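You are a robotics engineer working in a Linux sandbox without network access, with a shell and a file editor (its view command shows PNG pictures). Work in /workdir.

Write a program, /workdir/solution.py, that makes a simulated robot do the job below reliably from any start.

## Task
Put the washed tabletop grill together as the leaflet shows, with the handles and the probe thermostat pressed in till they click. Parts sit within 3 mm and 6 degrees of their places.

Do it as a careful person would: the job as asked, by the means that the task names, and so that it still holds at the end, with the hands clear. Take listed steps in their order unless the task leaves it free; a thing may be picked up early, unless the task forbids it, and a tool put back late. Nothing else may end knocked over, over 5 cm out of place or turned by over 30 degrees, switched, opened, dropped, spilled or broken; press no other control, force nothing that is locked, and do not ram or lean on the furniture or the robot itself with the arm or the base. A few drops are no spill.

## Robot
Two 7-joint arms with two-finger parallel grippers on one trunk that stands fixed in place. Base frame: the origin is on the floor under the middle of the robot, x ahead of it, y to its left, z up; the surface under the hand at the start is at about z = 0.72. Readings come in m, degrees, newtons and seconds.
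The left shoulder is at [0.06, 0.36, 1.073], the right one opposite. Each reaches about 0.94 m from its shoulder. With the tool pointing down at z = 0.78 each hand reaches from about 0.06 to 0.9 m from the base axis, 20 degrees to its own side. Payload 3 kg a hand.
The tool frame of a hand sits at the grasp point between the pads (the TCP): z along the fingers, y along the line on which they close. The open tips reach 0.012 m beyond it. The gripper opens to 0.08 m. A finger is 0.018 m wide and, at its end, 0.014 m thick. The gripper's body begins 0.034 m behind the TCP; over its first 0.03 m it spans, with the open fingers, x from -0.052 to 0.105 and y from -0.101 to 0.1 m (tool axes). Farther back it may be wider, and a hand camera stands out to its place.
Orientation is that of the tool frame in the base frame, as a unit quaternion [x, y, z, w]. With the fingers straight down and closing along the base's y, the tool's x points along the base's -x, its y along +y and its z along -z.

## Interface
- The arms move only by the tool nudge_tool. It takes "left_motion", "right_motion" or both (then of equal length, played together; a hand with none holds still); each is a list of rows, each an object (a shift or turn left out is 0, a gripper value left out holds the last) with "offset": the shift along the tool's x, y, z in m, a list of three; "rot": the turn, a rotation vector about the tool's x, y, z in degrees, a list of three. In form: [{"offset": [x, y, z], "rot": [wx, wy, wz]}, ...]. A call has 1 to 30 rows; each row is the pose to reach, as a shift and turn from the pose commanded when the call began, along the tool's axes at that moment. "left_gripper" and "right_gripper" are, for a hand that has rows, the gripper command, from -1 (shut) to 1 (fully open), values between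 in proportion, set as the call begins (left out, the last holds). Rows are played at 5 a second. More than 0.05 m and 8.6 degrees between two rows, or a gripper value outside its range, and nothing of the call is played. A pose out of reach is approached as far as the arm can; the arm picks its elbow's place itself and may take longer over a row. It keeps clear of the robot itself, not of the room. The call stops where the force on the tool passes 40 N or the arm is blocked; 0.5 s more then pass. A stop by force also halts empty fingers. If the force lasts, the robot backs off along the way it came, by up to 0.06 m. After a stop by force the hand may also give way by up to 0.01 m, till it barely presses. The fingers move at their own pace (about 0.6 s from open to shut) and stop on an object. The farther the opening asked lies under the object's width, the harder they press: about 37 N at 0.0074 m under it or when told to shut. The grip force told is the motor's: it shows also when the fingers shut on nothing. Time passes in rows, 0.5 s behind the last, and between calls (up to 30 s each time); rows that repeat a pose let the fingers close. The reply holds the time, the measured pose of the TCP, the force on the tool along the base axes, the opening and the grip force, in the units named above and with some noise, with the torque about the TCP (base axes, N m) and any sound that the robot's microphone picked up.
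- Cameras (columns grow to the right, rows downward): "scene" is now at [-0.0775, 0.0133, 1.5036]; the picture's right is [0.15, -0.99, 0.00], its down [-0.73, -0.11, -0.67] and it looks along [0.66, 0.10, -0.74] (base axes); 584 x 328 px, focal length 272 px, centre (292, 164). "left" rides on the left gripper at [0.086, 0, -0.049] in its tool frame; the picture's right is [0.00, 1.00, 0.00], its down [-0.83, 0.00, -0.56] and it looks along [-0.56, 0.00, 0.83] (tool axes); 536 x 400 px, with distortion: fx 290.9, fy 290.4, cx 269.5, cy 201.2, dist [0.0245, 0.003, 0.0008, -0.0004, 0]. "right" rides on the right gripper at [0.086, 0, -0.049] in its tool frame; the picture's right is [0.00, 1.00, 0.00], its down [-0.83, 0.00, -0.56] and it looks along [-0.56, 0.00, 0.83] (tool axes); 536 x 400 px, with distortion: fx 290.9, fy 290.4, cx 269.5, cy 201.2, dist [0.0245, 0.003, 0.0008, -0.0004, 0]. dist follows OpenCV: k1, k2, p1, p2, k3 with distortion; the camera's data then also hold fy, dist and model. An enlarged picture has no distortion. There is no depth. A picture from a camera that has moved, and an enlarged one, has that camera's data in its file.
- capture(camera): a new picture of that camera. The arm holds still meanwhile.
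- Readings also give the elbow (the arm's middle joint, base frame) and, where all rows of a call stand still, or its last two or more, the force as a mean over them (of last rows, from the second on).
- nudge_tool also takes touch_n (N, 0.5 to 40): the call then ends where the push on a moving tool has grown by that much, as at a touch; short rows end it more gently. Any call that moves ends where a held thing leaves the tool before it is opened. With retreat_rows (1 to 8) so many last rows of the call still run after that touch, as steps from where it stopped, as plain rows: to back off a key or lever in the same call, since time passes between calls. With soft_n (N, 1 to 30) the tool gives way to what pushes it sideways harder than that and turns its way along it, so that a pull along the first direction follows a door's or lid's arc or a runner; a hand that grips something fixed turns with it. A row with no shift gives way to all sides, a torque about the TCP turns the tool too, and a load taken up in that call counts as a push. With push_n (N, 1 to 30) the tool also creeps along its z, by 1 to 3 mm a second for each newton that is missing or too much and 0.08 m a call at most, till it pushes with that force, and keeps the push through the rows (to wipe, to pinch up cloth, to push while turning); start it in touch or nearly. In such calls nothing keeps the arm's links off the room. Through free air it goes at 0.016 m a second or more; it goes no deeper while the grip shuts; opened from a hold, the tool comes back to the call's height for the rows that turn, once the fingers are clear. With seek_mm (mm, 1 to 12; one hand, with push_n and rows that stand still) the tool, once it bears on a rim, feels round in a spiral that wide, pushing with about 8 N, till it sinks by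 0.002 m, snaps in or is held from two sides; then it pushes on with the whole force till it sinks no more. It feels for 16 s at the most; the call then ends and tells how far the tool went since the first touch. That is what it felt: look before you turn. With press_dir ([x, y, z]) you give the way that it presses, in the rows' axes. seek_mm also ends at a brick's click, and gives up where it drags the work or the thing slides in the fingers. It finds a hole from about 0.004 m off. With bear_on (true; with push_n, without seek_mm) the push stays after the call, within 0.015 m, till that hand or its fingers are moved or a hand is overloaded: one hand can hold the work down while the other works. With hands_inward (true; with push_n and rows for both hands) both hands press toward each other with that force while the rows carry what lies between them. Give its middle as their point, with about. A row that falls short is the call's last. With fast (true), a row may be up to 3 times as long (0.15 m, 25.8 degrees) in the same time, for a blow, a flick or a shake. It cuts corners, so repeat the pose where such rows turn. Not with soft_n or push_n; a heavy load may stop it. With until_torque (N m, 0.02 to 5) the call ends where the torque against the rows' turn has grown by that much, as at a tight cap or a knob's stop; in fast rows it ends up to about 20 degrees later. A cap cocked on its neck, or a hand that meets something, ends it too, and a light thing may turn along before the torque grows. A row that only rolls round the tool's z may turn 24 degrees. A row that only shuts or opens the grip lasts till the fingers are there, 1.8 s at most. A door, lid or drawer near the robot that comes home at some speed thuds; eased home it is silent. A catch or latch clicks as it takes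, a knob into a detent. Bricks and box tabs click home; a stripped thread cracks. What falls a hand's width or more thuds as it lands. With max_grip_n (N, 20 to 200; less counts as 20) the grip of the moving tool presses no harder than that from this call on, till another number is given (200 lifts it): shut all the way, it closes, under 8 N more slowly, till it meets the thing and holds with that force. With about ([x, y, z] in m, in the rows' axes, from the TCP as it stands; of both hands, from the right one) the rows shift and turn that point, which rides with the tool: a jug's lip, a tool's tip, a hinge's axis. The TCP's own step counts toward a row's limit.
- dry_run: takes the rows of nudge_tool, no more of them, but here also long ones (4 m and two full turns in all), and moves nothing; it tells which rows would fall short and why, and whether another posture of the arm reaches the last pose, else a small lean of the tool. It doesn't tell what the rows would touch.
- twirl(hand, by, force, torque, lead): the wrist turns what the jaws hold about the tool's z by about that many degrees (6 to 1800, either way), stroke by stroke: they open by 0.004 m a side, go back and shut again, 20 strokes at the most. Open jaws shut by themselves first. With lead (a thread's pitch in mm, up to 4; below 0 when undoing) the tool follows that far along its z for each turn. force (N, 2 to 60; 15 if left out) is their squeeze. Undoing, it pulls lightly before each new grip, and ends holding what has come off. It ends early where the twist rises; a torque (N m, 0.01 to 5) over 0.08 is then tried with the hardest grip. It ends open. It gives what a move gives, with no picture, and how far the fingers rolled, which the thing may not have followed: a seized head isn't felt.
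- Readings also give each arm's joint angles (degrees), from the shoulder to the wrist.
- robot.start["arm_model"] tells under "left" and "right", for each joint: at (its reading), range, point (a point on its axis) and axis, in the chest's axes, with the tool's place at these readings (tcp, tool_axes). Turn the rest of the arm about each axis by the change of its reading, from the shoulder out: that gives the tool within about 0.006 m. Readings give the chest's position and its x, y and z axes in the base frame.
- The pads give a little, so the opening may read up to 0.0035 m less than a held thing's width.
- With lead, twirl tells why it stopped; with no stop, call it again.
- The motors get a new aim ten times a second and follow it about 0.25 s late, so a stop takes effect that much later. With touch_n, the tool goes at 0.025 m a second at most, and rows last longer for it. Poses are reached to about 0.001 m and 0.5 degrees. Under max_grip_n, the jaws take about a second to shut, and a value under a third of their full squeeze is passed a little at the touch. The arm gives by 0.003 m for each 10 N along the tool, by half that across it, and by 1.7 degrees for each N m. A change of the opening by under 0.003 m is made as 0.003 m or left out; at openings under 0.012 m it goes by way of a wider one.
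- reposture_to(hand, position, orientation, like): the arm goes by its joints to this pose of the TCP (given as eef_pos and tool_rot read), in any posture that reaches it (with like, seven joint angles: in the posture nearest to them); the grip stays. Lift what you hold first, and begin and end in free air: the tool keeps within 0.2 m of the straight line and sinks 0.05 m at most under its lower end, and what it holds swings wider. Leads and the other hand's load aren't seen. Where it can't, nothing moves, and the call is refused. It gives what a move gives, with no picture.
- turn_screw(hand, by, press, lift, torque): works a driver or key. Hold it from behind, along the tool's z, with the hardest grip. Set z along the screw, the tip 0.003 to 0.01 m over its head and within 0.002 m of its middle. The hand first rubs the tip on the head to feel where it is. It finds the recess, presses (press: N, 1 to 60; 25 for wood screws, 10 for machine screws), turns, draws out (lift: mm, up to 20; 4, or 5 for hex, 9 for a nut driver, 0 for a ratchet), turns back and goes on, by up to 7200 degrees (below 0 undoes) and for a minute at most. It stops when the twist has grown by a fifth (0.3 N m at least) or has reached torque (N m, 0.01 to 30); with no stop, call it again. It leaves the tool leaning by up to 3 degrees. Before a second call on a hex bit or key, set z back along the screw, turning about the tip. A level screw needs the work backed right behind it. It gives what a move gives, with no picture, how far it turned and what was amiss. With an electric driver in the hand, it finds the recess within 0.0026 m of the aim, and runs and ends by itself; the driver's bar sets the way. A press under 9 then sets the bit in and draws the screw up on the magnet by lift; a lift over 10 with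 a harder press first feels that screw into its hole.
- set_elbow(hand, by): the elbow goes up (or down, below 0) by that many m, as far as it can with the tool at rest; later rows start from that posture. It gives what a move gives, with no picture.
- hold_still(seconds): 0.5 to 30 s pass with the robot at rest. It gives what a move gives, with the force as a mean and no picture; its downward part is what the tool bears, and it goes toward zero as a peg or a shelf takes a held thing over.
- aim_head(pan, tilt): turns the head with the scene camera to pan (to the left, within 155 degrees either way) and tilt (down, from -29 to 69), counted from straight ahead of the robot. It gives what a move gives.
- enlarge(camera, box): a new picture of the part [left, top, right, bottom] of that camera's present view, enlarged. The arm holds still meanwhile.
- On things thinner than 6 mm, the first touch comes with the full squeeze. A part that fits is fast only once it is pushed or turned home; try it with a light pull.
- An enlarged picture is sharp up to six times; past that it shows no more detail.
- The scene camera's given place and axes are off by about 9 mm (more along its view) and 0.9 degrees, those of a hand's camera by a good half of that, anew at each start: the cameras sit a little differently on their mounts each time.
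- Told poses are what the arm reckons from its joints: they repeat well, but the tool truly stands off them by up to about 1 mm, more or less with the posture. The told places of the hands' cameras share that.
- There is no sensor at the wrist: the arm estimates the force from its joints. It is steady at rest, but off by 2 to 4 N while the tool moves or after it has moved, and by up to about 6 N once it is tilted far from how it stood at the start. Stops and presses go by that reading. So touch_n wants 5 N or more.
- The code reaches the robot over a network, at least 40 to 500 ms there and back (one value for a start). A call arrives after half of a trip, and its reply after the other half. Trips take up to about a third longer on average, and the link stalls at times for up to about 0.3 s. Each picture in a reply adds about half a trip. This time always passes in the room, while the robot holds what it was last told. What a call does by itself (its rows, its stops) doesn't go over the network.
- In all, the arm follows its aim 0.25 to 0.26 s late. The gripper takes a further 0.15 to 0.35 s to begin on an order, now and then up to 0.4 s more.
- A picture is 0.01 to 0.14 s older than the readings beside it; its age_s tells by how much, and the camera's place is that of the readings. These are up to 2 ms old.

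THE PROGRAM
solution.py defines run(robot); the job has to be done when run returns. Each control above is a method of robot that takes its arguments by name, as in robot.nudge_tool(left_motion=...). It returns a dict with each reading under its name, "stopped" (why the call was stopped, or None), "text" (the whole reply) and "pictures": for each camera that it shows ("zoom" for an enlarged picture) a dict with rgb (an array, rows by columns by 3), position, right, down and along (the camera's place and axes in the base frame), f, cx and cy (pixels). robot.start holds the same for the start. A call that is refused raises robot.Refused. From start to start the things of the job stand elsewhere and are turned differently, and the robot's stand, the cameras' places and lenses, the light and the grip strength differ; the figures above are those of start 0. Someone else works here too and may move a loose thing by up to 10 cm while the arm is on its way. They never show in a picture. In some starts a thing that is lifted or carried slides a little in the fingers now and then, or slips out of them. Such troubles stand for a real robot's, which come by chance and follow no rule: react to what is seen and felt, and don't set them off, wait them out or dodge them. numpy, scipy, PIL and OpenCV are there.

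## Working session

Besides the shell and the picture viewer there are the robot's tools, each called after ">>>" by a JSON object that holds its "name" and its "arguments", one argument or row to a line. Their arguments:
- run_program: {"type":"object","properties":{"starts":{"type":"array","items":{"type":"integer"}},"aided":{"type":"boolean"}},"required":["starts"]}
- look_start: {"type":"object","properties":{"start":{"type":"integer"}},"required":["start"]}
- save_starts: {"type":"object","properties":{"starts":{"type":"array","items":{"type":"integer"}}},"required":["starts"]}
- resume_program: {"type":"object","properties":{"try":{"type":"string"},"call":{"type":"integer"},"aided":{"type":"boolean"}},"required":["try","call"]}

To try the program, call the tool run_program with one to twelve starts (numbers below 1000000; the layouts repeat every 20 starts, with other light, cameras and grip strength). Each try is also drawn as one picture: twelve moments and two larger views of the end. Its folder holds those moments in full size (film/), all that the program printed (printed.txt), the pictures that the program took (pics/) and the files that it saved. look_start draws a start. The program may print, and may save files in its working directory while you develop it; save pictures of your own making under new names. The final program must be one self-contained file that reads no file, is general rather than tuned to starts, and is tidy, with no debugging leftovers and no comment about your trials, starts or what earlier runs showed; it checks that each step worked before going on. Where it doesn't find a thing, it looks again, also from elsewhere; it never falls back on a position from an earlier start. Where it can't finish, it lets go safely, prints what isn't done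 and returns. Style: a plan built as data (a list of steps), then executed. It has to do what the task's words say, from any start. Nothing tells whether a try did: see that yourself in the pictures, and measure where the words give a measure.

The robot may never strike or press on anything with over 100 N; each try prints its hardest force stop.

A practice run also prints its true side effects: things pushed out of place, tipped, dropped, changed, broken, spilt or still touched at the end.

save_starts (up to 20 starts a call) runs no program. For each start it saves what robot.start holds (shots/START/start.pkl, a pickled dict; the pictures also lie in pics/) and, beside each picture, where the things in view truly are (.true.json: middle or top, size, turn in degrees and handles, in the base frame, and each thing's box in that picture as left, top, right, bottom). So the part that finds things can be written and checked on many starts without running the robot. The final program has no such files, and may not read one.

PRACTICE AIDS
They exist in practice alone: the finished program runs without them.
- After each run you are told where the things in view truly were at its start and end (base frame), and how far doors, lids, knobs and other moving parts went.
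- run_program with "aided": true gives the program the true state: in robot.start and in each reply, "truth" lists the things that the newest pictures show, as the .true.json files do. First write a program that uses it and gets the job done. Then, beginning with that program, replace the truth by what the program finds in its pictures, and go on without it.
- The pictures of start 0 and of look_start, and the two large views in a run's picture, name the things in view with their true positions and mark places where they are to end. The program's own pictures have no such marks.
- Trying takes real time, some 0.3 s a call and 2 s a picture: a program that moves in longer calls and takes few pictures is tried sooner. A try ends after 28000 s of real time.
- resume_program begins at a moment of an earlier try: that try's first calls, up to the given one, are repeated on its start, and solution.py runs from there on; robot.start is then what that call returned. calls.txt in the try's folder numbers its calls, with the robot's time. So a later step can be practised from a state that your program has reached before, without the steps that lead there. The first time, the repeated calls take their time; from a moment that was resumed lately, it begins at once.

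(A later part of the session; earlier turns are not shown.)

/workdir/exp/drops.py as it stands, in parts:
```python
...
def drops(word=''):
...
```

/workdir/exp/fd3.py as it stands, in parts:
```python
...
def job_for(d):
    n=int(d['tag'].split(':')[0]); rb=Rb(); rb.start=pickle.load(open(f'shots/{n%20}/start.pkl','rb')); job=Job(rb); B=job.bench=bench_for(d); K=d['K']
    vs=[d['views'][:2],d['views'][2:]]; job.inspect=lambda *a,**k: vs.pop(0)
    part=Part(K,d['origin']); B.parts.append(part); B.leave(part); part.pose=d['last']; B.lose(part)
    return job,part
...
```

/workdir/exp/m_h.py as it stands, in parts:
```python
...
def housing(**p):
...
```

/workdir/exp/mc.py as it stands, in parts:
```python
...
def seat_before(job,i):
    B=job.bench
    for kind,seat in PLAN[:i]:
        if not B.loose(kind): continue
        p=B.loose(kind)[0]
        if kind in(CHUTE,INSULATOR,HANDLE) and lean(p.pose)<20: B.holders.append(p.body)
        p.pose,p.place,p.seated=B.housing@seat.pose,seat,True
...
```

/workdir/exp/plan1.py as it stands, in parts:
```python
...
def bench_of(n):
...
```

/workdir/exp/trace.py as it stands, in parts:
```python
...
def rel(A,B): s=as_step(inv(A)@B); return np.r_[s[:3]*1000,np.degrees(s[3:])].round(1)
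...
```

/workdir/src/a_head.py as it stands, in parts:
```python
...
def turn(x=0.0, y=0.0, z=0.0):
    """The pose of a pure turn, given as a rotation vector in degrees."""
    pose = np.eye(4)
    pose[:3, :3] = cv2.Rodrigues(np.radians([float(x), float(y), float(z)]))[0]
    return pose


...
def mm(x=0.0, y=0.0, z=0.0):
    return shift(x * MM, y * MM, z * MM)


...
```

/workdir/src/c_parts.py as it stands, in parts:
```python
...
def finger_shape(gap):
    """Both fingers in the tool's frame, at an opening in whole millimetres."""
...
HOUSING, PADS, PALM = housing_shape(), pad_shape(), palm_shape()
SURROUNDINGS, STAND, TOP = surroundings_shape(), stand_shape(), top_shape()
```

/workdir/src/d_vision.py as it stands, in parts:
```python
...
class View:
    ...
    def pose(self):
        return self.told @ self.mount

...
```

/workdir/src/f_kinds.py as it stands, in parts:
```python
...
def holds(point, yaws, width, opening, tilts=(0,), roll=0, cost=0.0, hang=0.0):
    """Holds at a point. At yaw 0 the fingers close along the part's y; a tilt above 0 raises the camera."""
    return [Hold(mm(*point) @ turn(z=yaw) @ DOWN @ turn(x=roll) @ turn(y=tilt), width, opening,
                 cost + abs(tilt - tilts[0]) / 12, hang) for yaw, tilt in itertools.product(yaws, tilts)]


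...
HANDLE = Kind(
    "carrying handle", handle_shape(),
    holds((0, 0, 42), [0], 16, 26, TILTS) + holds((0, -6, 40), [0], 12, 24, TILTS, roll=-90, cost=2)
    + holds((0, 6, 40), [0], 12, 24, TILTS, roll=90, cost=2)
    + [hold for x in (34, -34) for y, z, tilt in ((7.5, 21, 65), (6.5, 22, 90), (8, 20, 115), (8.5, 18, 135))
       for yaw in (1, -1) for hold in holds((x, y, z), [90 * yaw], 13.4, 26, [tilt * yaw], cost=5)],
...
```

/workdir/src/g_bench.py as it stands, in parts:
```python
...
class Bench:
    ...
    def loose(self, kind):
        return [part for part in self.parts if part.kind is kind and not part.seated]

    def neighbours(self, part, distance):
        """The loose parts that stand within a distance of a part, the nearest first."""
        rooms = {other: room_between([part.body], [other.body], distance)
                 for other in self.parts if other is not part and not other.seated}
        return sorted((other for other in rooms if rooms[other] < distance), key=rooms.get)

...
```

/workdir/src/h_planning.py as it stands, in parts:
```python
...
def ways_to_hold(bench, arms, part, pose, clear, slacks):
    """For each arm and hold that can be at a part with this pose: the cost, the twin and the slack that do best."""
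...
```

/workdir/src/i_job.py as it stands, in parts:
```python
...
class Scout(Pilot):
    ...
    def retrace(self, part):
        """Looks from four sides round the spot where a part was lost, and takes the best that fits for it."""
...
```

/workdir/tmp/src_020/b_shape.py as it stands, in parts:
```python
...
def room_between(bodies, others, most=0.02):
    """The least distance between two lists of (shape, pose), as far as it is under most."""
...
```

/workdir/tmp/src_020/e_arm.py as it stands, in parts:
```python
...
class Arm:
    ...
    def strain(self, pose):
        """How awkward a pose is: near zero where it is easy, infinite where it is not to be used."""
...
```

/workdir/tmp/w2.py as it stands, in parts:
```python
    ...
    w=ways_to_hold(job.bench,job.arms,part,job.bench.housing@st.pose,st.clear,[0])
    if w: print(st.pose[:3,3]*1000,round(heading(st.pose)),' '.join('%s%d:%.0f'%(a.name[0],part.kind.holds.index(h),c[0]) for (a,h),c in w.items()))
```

```bash
cd /workdir && cat > tmp/x.py <<'E'
from exp.fd3 import *
def why(job,part):
    B=job.bench; kind=part.kind; print(kind.name,rel(B.housing,part.pose),[(rel(part.pose,q.pose)[:4]) for q in B.neighbours(part,.02)])
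    for arm in job.arms:
        s=''
        for i,h in enumerate(kind.holds):
            best=None
            for t in kind.twins:
              for sl in kind.slack:
                tool=part.pose@t@h.pose@turn(x=sl)
                if tool[2,2]>-.4 or abs(tool[2,1])>.45: continue
                names=[('H',(HOUSING,B.housing)),('S',(SURROUNDINGS,B.table)),('T',(TOP,B.table))]+[('st',x) for x in B.stands]+[(p.kind.name[:4],p.body) for p in B.parts if p is not part]
                r=min((room_between([(sh,tool),(sh,tool@mm(z=-20))],[b])*1000,hn+'/'+nm2) for nm2,b in names for hn,sh in(('f',finger_shape(h.opening)),('p',PALM)))
                if best is None or r>best[0]: best=r,sl,arm.strain(tool)
            if best: s+=' %d:%.1f%s,s%d,%.0f'%(i,*best[0],best[1],best[2])
        print('  ',s); 
        if kind.sway: break
for d in drops():
    if d['tag'] in sys.argv[1:]:
        job,part=job_for(d); job.retrace(part); job.arms=job.arms[::-1] if d['K'].sway else job.arms; why(job,job.bench.parts[-1])
E
OMP_NUM_THREADS=1 ./py tmp/x.py 0:08 13:08 3:08 > tmp/o1.txt & OMP_NUM_THREADS=1 ./py tmp/x.py 3:03 9:03; wait; cat tmp/o1.txt
```

```text
carrying handle [  44.3 -219.9   25.6   77.2   81.8   64.5] []
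    3:3.1f/st,s0,1 4:2.5f/T,s0,0 5:-16.0p/H,s0,4 6:3.1f/st,s0,0 7:2.5f/T,s0,0 8:2.5f/T,s0,0 9:-15.2p/H,s0,inf 10:-15.2p/H,s0,inf 11:-7.4p/H,s0,0 12:-7.4p/H,s0,0 13:-4.5p/H,s0,0 14:-4.5p/H,s0,0 15:-11.0p/H,s0,3 16:-11.0p/H,s0,3 17:0.7p/T,s0,inf 18:2.3f/st,s0,inf 19:3.2f/st,s0,0 20:3.2f/st,s0,0 21:3.8p/carr,s0,0 22:3.8p/carr,s0,0 23:-3.7p/carr,s0,inf 24:-3.7p/carr,s0,inf
    3:3.1f/st,s0,inf 4:2.5f/T,s0,inf 5:-16.0p/H,s0,inf 6:3.1f/st,s0,inf 7:2.5f/T,s0,inf 8:2.5f/T,s0,inf 9:-15.2p/H,s0,inf 10:-15.2p/H,s0,inf 11:-7.4p/H,s0,4 12:-7.4p/H,s0,4 13:-4.5p/H,s0,0 14:-4.5p/H,s0,0 15:-11.0p/H,s0,0 16:-11.0p/H,s0,0 17:0.7p/T,s0,inf 18:2.3f/st,s0,inf 19:3.2f/st,s0,inf 20:3.2f/st,s0,inf 21:3.8p/carr,s0,1 22:3.8p/carr,s0,1 23:-3.7p/carr,s0,0 24:-3.7p/carr,s0,0
carrying handle [  36.1 -403.4   71.6  123.1 -124.4    7.1] [array([  35.4,   35.7,   69.7, -179.6])]
    13:-9.8p/T,s0,inf 14:-1.3p/bun ,s0,inf 15:-0.5p/bun ,s0,inf 16:11.3f/bun ,s0,inf 21:-15.8p/grea,s0,inf 22:0.3p/grea,s0,inf 23:2.5p/bun ,s0,0 24:10.9f/bun ,s0,0
    13:-9.8p/T,s0,inf 14:-1.3p/bun ,s0,2 15:-0.5p/bun ,s0,inf 16:11.3f/bun ,s0,0 21:-15.8p/grea,s0,inf 22:0.3p/grea,s0,3 23:2.5p/bun ,s0,inf 24:10.9f/bun ,s0,inf
sloped splash guard [261.3  -6.5   3.    7.4  -8.1 -96.8] [array([  0.6, -25.6,   4.3,  -5.7])]
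    0:-0.2f/slop,s6,0 1:-0.4f/slop,s4,0 2:-0.8f/slop,s22,0 3:-0.5f/slop,s18,0 4:-1.9f/slop,s12,0 5:-0.2f/slop,s-6,0 6:-0.8f/slop,s-22,0 7:-0.4f/slop,s-4,4 8:-1.0f/slop,s-16,0 9:-0.7f/slop,s-4,inf 10:-0.2f/slop,s6,0 11:-0.7f/slop,s20,0 12:-0.3f/slop,s4,0 13:-1.0f/long,s18,0 14:-0.4f/slop,s4,0 15:-0.2f/slop,s-6,0 16:-0.3f/slop,s-4,0 17:-0.7f/slop,s-20,1 18:-0.4f/slop,s-4,0 19:-2.4f/slop,s-12,inf 20:-1.0f/slop,s-14,0 21:-1.4f/slop,s2,0 22:-1.4f/slop,s2,0 23:-1.0f/slop,s14,1 24:-1.4f/slop,s-2,0 25:-1.4f/slop,s-2,4 26:-1.0f/slop,s-16,1 27:-2.5f/slop,s-16,0 28:-1.3f/slop,s-16,0 29:-1.0f/slop,s16,1 30:-1.3f/slop,s16,0 31:-2.5f/slop,s16,inf 32:-3.4f/slop,s-16,1 33:-3.9f/slop,s-14,0 34:-3.6f/slop,s-16,0 35:-3.4f/slop,s10,0 36:-3.6f/slop,s10,0 37:-3.9f/slop,s14,inf
sloped splash guard [122.   -5.2   0.3 -20.6  22.1 -92.1] [array([22.8, 19.7, 15.6, 31. ])]
    0:-2.9f/slop,s-30,0 1:-3.3f/slop,s-30,0 2:-2.9f/slop,s-30,0 3:-3.4f/slop,s-28,1 4:-3.2f/slop,s-30,0 5:-2.9f/slop,s30,2 6:-2.9f/slop,s30,1 7:-3.3f/slop,s30,3 8:-3.2f/slop,s30,0 9:-3.4f/slop,s28,4 10:-2.0f/slop,s-30,0 11:-2.3f/slop,s-30,0 12:-2.3f/slop,s-30,0 13:-3.3f/slop,s-30,0 14:-3.1f/slop,s-30,0 15:-2.0f/slop,s30,2 16:-2.3f/slop,s30,0 17:-2.3f/slop,s30,3 18:-3.1f/slop,s30,0 19:-3.3f/slop,s28,3 20:-3.7f/slop,s-30,0 21:-4.9f/slop,s-30,0 22:-3.8f/slop,s-30,0 23:-3.7f/slop,s30,2 24:-3.8f/slop,s30,1 25:-4.9f/slop,s24,3 26:-1.4f/slop,s-30,0 27:-1.9f/slop,s-30,0 28:-1.3f/slop,s-30,0 29:-1.4f/slop,s30,2 30:-1.3f/slop,s30,1 31:-1.9f/slop,s30,3 32:-4.6f/slop,s-30,0 33:-4.7f/slop,s-2,inf 34:-4.6f/slop,s-30,0 35:-4.6f/slop,s30,2 36:-4.6f/slop,s30,1 37:-4.7f/slop,s2,inf
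sloped splash guard [174.7  18.9   3.1   7.9  -7.5 -89.6] [array([ -0.2, -25.3,   4.5,  -5.4])]
    0:-0.2f/slop,s4,0 1:-0.4f/slop,s4,0 2:-0.8f/slop,s22,0 3:-0.5f/slop,s18,0 4:-1.9f/slop,s12,0 5:-0.2f/slop,s-4,2 6:-0.8f/slop,s-22,0 7:-0.4f/slop,s-4,inf 8:-1.0f/slop,s-16,0 9:-0.8f/slop,s-14,inf 10:-0.1f/slop,s4,0 11:-0.8f/slop,s20,0 12:-0.2f/slop,s4,0 13:-1.4f/long,s16,0 14:-0.4f/slop,s4,0 15:-0.1f/slop,s-4,1 16:-0.2f/slop,s-4,0 17:-0.8f/slop,s-20,inf 18:-0.4f/slop,s-4,0 19:-2.6p/long,s-14,inf 20:-1.0f/slop,s-14,2 21:-1.3f/slop,s2,0 22:-1.3f/slop,s2,0 23:-1.0f/slop,s14,inf 24:-1.3f/slop,s-2,0 25:-1.3f/slop,s-2,inf 26:-0.8f/slop,s-16,3 27:-1.9f/slop,s-14,0 28:-1.6f/slop,s-14,3 29:-0.8f/slop,s16,inf 30:-1.6f/slop,s14,5 31:-1.9f/slop,s12,4 32:-3.4f/slop,s-16,3 33:-3.6f/slop,s-16,0 34:-3.9f/slop,s-14,3 35:-3.4f/slop,s10,inf 36:-3.9f/slop,s14,4 37:-3.6f/slop,s10,inf
```

```bash
cd /workdir && cat > tmp/x2.py <<'E'
from exp.plan1 import *
from exp.mc import seat_before
# for each layout: which leg holds can stand a handle in a lug, and can a lying handle at each spot be brought home
for n in eval(sys.argv[1]):
    job=bench_of(n); seat_before(job,8); B=job.bench; hs=B.loose(HANDLE); B.stands=[(STAND,h.pose) for h in hs]; p=hs[0]; s='%d'%n
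    for y in(153,-153):
        w=ways_to_hold(B,job.arms,p,mm(z=6)@B.housing@mm(0,y,38),(0,0,25),[0])
        s+=' | '+' '.join('%s%d:%.0f'%(a.name[0],HANDLE.holds.index(h),c[0]) for (a,h),c in w.items() if HANDLE.holds.index(h)>2)
    print(s,flush=True)
E
OMP_NUM_THREADS=1 ./py tmp/x2.py "range(20)"
```

```text
0 | l9:2 l17:2 | r9:6 r17:4 l9:2 l17:4
1 | l9:2 l17:2 | r9:5 r17:3
2 | l9:2 l17:2 | r9:4 r17:3 l9:3
3 | l9:2 l17:2 | r9:4 r17:3
4 | l9:2 l17:2 | r9:5 r17:4
5 | l9:2 l17:2 | r9:5 r17:3
6 | l9:2 l17:2 | r9:7 r17:5 l9:2 l17:4
7 | l9:2 l17:2 | r9:6 r17:4 l9:3
8 | l9:2 l17:2 | r9:8 r17:5 l9:2 l17:2
9 | l9:2 l17:2 | r9:7 r17:5 l9:2 l17:4
10 | l9:2 l17:2 | r9:4 r17:3
11 | l9:2 l17:2 | r9:3 r17:2
12 | l9:2 l17:2 | r9:4 r17:3
13 | l9:2 l17:2 | r9:9 r17:6 l9:2 l17:2
14 | l9:2 l17:2 | r9:3 r17:2
15 | l9:2 l17:2 | r9:4 r17:3 l9:3
16 | l9:2 l17:2 | r9:4 r17:3
17 | l9:2 l17:2 | r9:9 r17:6 l9:2 l17:2
18 | l9:2 l17:2 | r9:4 r17:3
19 | l9:2 l17:2 | r9:3 r17:2
```

```bash
cd /workdir && ls && wc -l src/*.py && cat mk
```

```text
dev.py
exp
mk
mont.py
pics
py
rect.py
runs
shots
solution.py
src
start0
tmp
   112 src/a_head.py
   148 src/b_shape.py
   225 src/c_parts.py
   275 src/d_vision.py
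   282 src/e_arm.py
   112 src/f_kinds.py
   209 src/g_bench.py
   116 src/h_planning.py
   555 src/i_job.py
    28 src/j_plan.py
  2062 total
#!/bin/bash
# ./mk [extra.py...]  -> traced build;  R=runs/dir:step ./mk -> resume build
cd /workdir; cat src/[a-y]_*.py exp/trace.py "$@" > solution.py
if [ -n "$R" ]; then python3 - <<'P' >> solution.py
import os,pickle,base64,re,sys
d,step=os.environ['R'].split(':'); st=pickle.load(open('%s/state%02d.pkl'%(d,int(step)),'rb')); st['step']=int(step)
st['call']=int(re.search(r'^STEP %s .* call (\d+)'%step,open(d+'/log.txt').read(),re.M).group(1)); print('call',st['call'],file=sys.stderr)
print('RESUME=%r'%base64.b64encode(pickle.dumps(st)).decode())
P
fi
```

```bash
cd /workdir && cat src/f_kinds.py src/g_bench.py
```

```text
# ---------------------------------------------------------------------------------------------------------- kinds

@dataclass(eq=False)
class Hold:
    """The tool's pose in a part's frame, the part's width there, and how wide the hand opens round it."""
    pose: np.ndarray
    width: float
    opening: int
    cost: float
    hang: float = 0.0       # the angle by which a part that is too heavy to be held level is tipped up

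    def tip(self, share=1.0):
        """The part's motion, in its own frame, while it is tipped up about the rim that lies opposite the hold."""
        side = np.sign(self.pose[0, 3])
        hinge = mm(-77 * side, 0, 10)
        return hinge @ turn(y=-side * self.hang * share) @ inv(hinge)


def holds(point, yaws, width, opening, tilts=(0,), roll=0, cost=0.0, hang=0.0):
    """Holds at a point. At yaw 0 the fingers close along the part's y; a tilt above 0 raises the camera."""
    return [Hold(mm(*point) @ turn(z=yaw) @ DOWN @ turn(x=roll) @ turn(y=tilt), width, opening,
                 cost + abs(tilt - tilts[0]) / 12, hang) for yaw, tilt in itertools.product(yaws, tilts)]


@dataclass(eq=False)
class Kind:
    name: str
    shape: Shape
    holds: list
    tone: tuple                                                 # least and most brightness, and most colour
    grid: float                                                 # the step at which pictures are searched, mm
    count: int = 1
    twins: list = field(default_factory=lambda: turns(0))       # turns after which it is the same
    rests: list = field(default_factory=lambda: [np.eye(4)])    # how it may lie on a level top
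    falls: list = field(default_factory=lambda: ASKEW)          # how it may be tipped after a fall
    slack: tuple = (0,)                                         # angles by which the closing fingers may right it
    sway: float = 0.0                                           # how far it is free to lean in its slot
    reach_down: float = 0.0                                     # how far past the hold the tips feel for it, mm
    speed: float = 1.0


DARK, GREY, WHITE, MIRROR = (0.15, 0.7, 0.55), (0.35, 1.7, 0.52), (0.72, 3.0, 0.5), (0.15, 1.1, 1.0)
TILTS, WIDE_TILTS = (0, 15, -15), (0, 15, -15, 30, -30)
HALF_TURN = turns(0, 180)
IN_RACK, LEANING = turns(4, -4, 9, -9, axis=X), turns(15, -15, 26, -26, 42, -42, axis=X)
ASKEW = turns(0, 16, -16, axis=X) + turns(14, -14, axis=Y)
SLACK, GUARD_SLACK = (0, 6, -6, 11, -11), tuple(range(-30, 31, 2))

CHUTE = Kind(
    "grease chute", chute_shape(),
    holds((0, 0, 30), [90], 18, 28, WIDE_TILTS) + holds((0, 0, 30), [0], 40, 48, WIDE_TILTS, cost=1)
    + holds((-6, 0, 30.5), [0], 40, 48, [-48], cost=5) + holds((6.5, 0, 29.5), [0], 40, 48, [56], cost=6)
    + holds((8, 0, 23), [0], 40, 48, [81], cost=3) + holds((-8, 0, 23), [0], 40, 48, [-81], cost=3),
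    GREY, 1.0, twins=HALF_TURN, rests=[np.eye(4), mm(z=5) @ turn(y=81)],
    falls=turns(0, 25, 55, 81, 105, axis=Y) + turns(20, axis=X))
REFLECTOR = Kind(
    "heat reflector", reflector_shape(), holds((0, 0, 17), [90, -90], 3, 20, TILTS), GREY, 2.0, slack=SLACK, speed=0.7)
INSULATOR = Kind(
    "insulator", insulator_shape(),
    holds((0, 0, 28), [0], 18, 26, TILTS) + holds((0, 0, 29.5), [0], 18, 26, (30, -30), cost=3)
    + holds((-7.5, 0, 22.5), [0], 18, 30, [-47], cost=3) + holds((0, -10, 13), [0], 26, 36, roll=-90, cost=2)
    + holds((-6, 0, 13), [0], 18, 28, [-90], cost=2) + holds((-8, 0, 18), [0], 18, 28, (-90, -75), cost=3)
    + holds((-8, 0, 8), [0], 18, 28, (-90, -105), cost=3),
    WHITE, 1.0, count=4, rests=[np.eye(4), mm(z=9) @ turn(y=90)], falls=turns(0, 25, 50, 72, 90, axis=Y),
    twins=[yaw @ end for yaw in turns(*range(0, 360, 15)) for end in (np.eye(4), mm(z=26) @ turn(x=180))])
ELEMENT = Kind(
    "heating element", element_shape(),
    holds((0, 0, 20), [90, -90], 44, 54, TILTS)
    + [hold for x in (34, -34) for hold in holds((x, 90, 16), [90, -90], 6.6, 18, TILTS, cost=8)],
    DARK, 1.5, slack=SLACK, speed=0.7)
PLATE = Kind(
    "cooking plate", plate_shape(),
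    [hold for point in ((-79, -23, 26), (-79, 23, 26), (79, 0, 26)) for hang, cost in ((45, 0), (38, 3))
     for hold in holds(point, [-90, 90], 4, 13, cost=cost, hang=hang)],
    DARK, 2.5, slack=(0, 5, -5), reach_down=7, speed=0.5)
HANDLE = Kind(
    "carrying handle", handle_shape(),
    holds((0, 0, 42), [0], 16, 26, TILTS) + holds((0, -6, 40), [0], 12, 24, TILTS, roll=-90, cost=2)
    + holds((0, 6, 40), [0], 12, 24, TILTS, roll=90, cost=2)
    + [hold for x in (34, -34) for y, z, tilt in ((7.5, 21, 65), (6.5, 22, 90), (8, 20, 115), (8.5, 18, 135))
       for yaw in (1, -1) for hold in holds((x, y, z), [90 * yaw], 13.4, 26, [tilt * yaw], cost=5)],
    DARK, 1.5, count=2, twins=HALF_TURN, rests=[np.eye(4), mm(z=7) @ turn(x=90)],
    falls=turns(0, 25, 50, 75, 100, 125, 150, 180, axis=X))
SIDE_GUARD = Kind(
    "sloped splash guard", side_guard_shape(),
    holds((25, 0, 61), [0, 180], 2, 10, WIDE_TILTS) + holds((-10, 0, 60), [0, 180], 2, 10, WIDE_TILTS, cost=1)
    + holds((7, 0, 72), [0, 180], 2, 10, TILTS, cost=5)
    + [hold for point in ((38, 0, 65), (7, 0, 73)) for hold in holds(point, [0, 180], 2, 17, TILTS, cost=7)],
    MIRROR, 1.5, count=2, rests=IN_RACK, falls=LEANING, slack=GUARD_SLACK, sway=9, speed=0.8)
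BACK_GUARD = Kind(
    "long splash guard", back_guard_shape(),
    holds((0, 0, 69), [0], 2, 10, WIDE_TILTS) + holds((0, 0, 73), [0], 2, 17, TILTS, cost=5),
    MIRROR, 2.0, twins=HALF_TURN, rests=IN_RACK, falls=LEANING, slack=GUARD_SLACK, sway=9, speed=0.8)
WARMER = Kind(
    "bun warmer", warmer_shape(),
    holds((0, 0, 18), [90], 46, 54, WIDE_TILTS) + holds((0, 45, 18), [90, -90], 46, 54, WIDE_TILTS, cost=3)
    + holds((0, 85, 18), [90, -90], 46, 54, WIDE_TILTS, cost=9),
    GREY, 2.0, twins=HALF_TURN, slack=SLACK, speed=0.8)
THERMOSTAT = Kind(
    "probe thermostat", thermostat_shape(),
    holds((-36, 0, 18), [180], 40, 52, (20, 10, 0, 30)) + holds((-40, 0, 18), [0], 40, 52, (0, -15), cost=3)
    + holds((-30, 0, 30), [90, -90], 60, 72, cost=6)
    + [hold for side in (1, -1) for yaw in (1, -1)
       for hold in holds((-30, 9 * side, 28), [90 * yaw], 60, 72, [25 * side * yaw], cost=6)],
    GREY, 1.5, slack=SLACK)
CUP = Kind(
    "grease cup", cup_shape(),
    holds((-46, 0, 20), [180], 21.5, 34, (25, 12, 35)) + holds((-43.5, 0, 22), [180], 21.5, 34, cost=3)
    + holds((-46, 0, 22), [0], 21.5, 34, (-22, 0), cost=4),
    DARK, 2.0)


# ---------------------------------------------------------------------------------------------------------- bench

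@dataclass(eq=False)
class Place:
    """Where a part may be put, in the housing's frame."""
    pose: np.ndarray
    clear: tuple = (0, 0, 25)       # the shift by which the part is clear of that place, mm
    drop: float = 0.0               # how far above it the fingers let go, mm
    guided: float = 3.0             # how far before it the part is already guided, mm
    clicks: bool = False
    within: float = 4.0             # how far from it the part may be seen, mm; less where the part is not held to it
    play: tuple = (1.5, 1.5, 2, 1.5, 1.5, 1)    # how it may lie otherwise there: along and about its axes, mm, degrees
    tries: tuple = (None,) * 3      # for each try, the shift by which the part is aimed off, mm; None is to feel round
    wall: int = 0                   # the side, along its y, of the wall on which the part is to lean


def slot(pose, wall):
    """The place of a guard."""
    tries = [(0, 0), (0, 0), (0, 1), (0, -1), (1.5, 0), (-1.5, 0), (1.5, 1), (-1.5, -1), (1.5, -1), (-1.5, 1), (0, 2),
             (0, -2), (3, 0), (-3, 0)]
    return Place(pose, (0, 0, 26), guided=9, within=2.3, play=(1.2, 0.5, 0.5, 3, 0.4, 0.3), tries=tries, wall=wall)


def socket(pose, depth, **rest):
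    """The place of a part that goes in from the front."""
    tries = [(0, 0), (0, 1.2), (0, -1.2), (0, 0, 1.2), (0, 0, -1.2), None, None]
    return Place(pose, (-depth, 0, 0), play=(2, 1.2, 0.6, 0.5, 0.5, 1), tries=tries, **rest)


@dataclass(eq=False)
class Part:
    kind: Kind
    pose: np.ndarray
    place: Place = None             # where it was last put
    seated: bool = False
    sought: int = 0                 # how often it has been looked for in vain

    @property
    def body(self):
        return self.kind.shape, self.pose

    @property
    def middle(self):
        return apply(self.pose, self.kind.shape.middle)


def upright_at(shape, pose):
    """The base's axes at a shape's middle, in the shape's own frame."""
    return inv(pose) @ shift(*apply(pose, shape.middle))


def along_ray(shape, pose, view):
    """Axes at a shape's middle, in the shape's own frame, whose z is the line of sight."""
    frame = shift(*apply(pose, shape.middle))
    ray = unit(frame[:3, 3] - view.pose[:3, 3])
    across = unit(np.cross(ray, X))
    frame[:3, :3] = np.c_[across, np.cross(ray, across), ray]
    return inv(pose) @ frame


def has_tone(kind, pose, views, others):
    """Whether a place in the views is about as bright, and as grey, as the kind."""
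    colours = []
    for view in views:
        points = apply(pose, kind.shape.filling)
        points = points[view.shows(points, others=others)]
        if len(points):
            colours += list(view.colours(points) / view.usual)
    if not colours:
        return False
    colour, (darkest, brightest, most_coloured) = np.median(colours, 0), kind.tone
    return darkest < colour.mean() < brightest and np.ptp(colour) / max(colour.max(), 0.5) < most_coloured


class Bench:
    """What is known of the table: where the housing stands and where the parts are."""

    def __init__(self, housing):
        self.housing = housing
        self.table = housing        # where the housing stood at first
        self.parts = []
        self.lost = []              # parts that are to be looked for near where they were last known
        self.haunts = []            # the kind, pose and place wherever a part has been or was to go
        self.holders = []           # the room of parts that have stood in holders or on pegs
        self.stands = []            # the holders that are big enough to be in the fingers' way
        self.misses = []            # the kind, spot, arm and hold of each grasp that failed

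    def bodies(self, but=None):
        return [(HOUSING, self.housing)] + [part.body for part in self.parts if part is not but]

    def room(self, bodies, but=None, most=0.02):
        return room_between(bodies, self.bodies(but) + [(SURROUNDINGS, self.table), (TOP, self.table)], most)

    def missing(self, kind):
        return kind.count - sum(part.kind is kind for part in self.parts)

    def loose(self, kind):
        return [part for part in self.parts if part.kind is kind and not part.seated]

    def neighbours(self, part, distance):
        """The loose parts that stand within a distance of a part, the nearest first."""
        rooms = {other: room_between([part.body], [other.body], distance)
                 for other in self.parts if other is not part and not other.seated}
        return sorted((other for other in rooms if rooms[other] < distance), key=rooms.get)

    def is_urgent(self, part):
        """Whether a part lies in the housing, or is a guard that leans on another or that others may lean on."""
        inside = np.all(np.abs(apply(inv(self.housing), part.middle)[:2]) < (0.1, 0.16))
        return inside or bool(part.kind.sway) and (lean(part.pose) > 12 or len(self.neighbours(part, 0.032)) > 1)

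    def leave(self, part):
        """Takes note of where a part is taken from."""
        self.haunts.append((part.kind, part.pose, part.place))
        standing = lean(part.pose) < 8 and abs(part.pose[2, 3] - self.table[2, 3]) < 12 * MM
        if standing and part.kind is HANDLE:
            self.stands.append((STAND, part.pose))
        if standing and part.kind in (CHUTE, INSULATOR) and part.place is None:
            self.holders.append(part.body)

    def lose(self, part):
        if part in self.parts:
            self.parts.remove(part)
            self.lost.append(part)
            self.haunts.append((part.kind, part.pose, part.place))

    def add(self, kind, pose):
        """Takes note of a part that has been found, in the stead of the nearest lost one."""
        part = Part(kind, pose, self.place_at(kind, pose))
        self.parts.append(part)
        lost = [other for other in self.lost if other.kind is kind]
        if lost:
            self.lost.remove(min(lost, key=lambda other: np.linalg.norm(other.middle - part.middle)))

    def place_at(self, kind, pose):
        """The place in which a part with this pose is, or into which it had begun to go, if there is one."""
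        middle = apply(pose, kind.shape.middle)
        return next((place for other, haunt, place in self.haunts[::-1]
                     if other is kind and np.linalg.norm(apply(haunt, kind.shape.middle) - middle) < 15 * MM), None)

    def misses_at(self, part):
        """The arms and holds with which grasps have failed where a part is taken to be."""
        return [(arm, hold) for kind, spot, arm, hold in self.misses
                if kind is part.kind and np.linalg.norm(spot - part.middle) < 12 * MM]

    def plausible(self, kind, pose, views):
        """Whether a part not yet known may be at a pose: in a place, or with the right tone, room and a support."""
        shape, middle = kind.shape, apply(pose, kind.shape.middle)
        if any(np.linalg.norm(middle - part.middle) < 12 * MM for part in self.parts if part.kind is kind):
            return False
        low = apply(pose, shape.frame)[:, 2].min() < self.table[2, 3] + 25 * MM
        return bool(self.place_at(kind, pose)) or (
            has_tone(kind, pose, views, self.bodies()) and self.room([(shape, mm(z=3) @ pose)]) > -4 * MM
            and (low or room_between([(shape, mm(z=-6) @ pose)], self.bodies()) < 2 * MM))

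    def levels_at(self, spot):
        """The heights above the table, in millimetres, of the tops on which something may lie round a spot."""
        if np.any(np.abs(apply(inv(self.housing), spot)[:2]) > (0.16, 0.22)):
            return [4]
        return [4, 67] if any(part.kind is PLATE and part.seated for part in self.parts) else [4, 40, 60]

    def refit(self, part, views):
        """Measures a loose part anew: it may have been shifted or, if it is a guard, have leant over in its slot."""
        shape = part.kind.shape
        doubt, wider = spread(1.5, 1.5, 1, 1, 1, 1.5, upright_at(shape, part.pose)), (3, 3, 1, 1, 1, 3)
        if part.kind.sway:
            doubt, wider = spread(1.5, 0.8, 1, 3, 0.1, 1, mm(z=7)), (2, 1.5, 1, 2.5, 1, 2)
        return best_fit(shape, part.pose, views, doubt, wider, self.bodies(part))

    def candidates(self, kind, views, levels):
        """Fits of a kind's shape to the likeliest places in the views, where it would rest on tops at the levels."""
        shape, fits = kind.shape, []
        for view, rest, level in itertools.product(views, kind.rests, levels):
            rest = shift(*-apply(rest, shape.middle)[:2]) @ rest
            sweep = 360 / sum((rest @ twin @ inv(rest))[2, 2] > 0.99 for twin in kind.twins)
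            centre = view.ground(view.centre, self.table[2, 3] + level * MM)[0]
            radius = 0.4 * np.linalg.norm(view.pose[:3, 3] - centre) * view.size[0] / view.focal
            poses = (pose for pose in search(view, shape, rest, centre, radius, kind.grid, sweep, 80)
                     if self.plausible(kind, pose, views))
            for pose in itertools.islice(poses, 3 + 2 * kind.count):
                about = upright_at(shape, pose)
                for start in [pose, pose @ about @ turn(z=180) @ inv(about)][:1 + (sweep > 180)]:
                    doubt = spread(2, 2, 3, 2.5, 2.5, 2, upright_at(shape, start))
                    fits.append(self.discount(kind, fit(shape, start, views, doubt, self.bodies())))
        return fits

    def fallen(self, part, views, levels):
        """Fits of a lost part near its last pose, where it may have come to lie askew or to lean on something."""
        kind, shape, fits = part.kind, part.kind.shape, []
        radius, sweep = (0.05, 30) if kind.sway else (0.1, 360)
        for view, fall, level in itertools.product(views[0 if kind.sway else -2:], kind.falls, levels):
            rest = shift(*-apply(fall, shape.middle)[:2], -apply(fall, shape.frame)[:, 2].min()) @ fall
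            centre = np.r_[part.middle[:2], self.table[2, 3] + level * MM]
            poses = search(view, shape, turn(z=heading(part.pose)) @ rest, centre, radius, kind.grid, sweep, 20)
            for pose in itertools.islice((pose for pose in poses if self.plausible(kind, pose, views)), 3):
                doubt = spread(1.5, 1.5, 6, 4, 4, 2, along_ray(shape, pose, view))
                fits.append(fit(shape, pose, views, doubt, self.bodies()))
        return [self.polish(kind, found.pose, views) for found in sorted(fits, key=lambda found: -found.score)[:12]]

    def polish(self, kind, pose, views):
        doubt = spread(1, 1, 1, 3, 3, 2, upright_at(kind.shape, pose))
        return self.discount(kind, fit(kind.shape, pose, views, doubt, self.bodies()))

    def discount(self, kind, found):
        """Lowers the score of a find where grasps have failed, or which rests on one view or on parallel edges only."""
        found.score -= 0.04 * len(self.misses_at(Part(kind, found.pose))) + 0.12 * (found.views < 2)
        found.score -= 0.5 * max(0.5 - found.all_round, 0)
        return found
```

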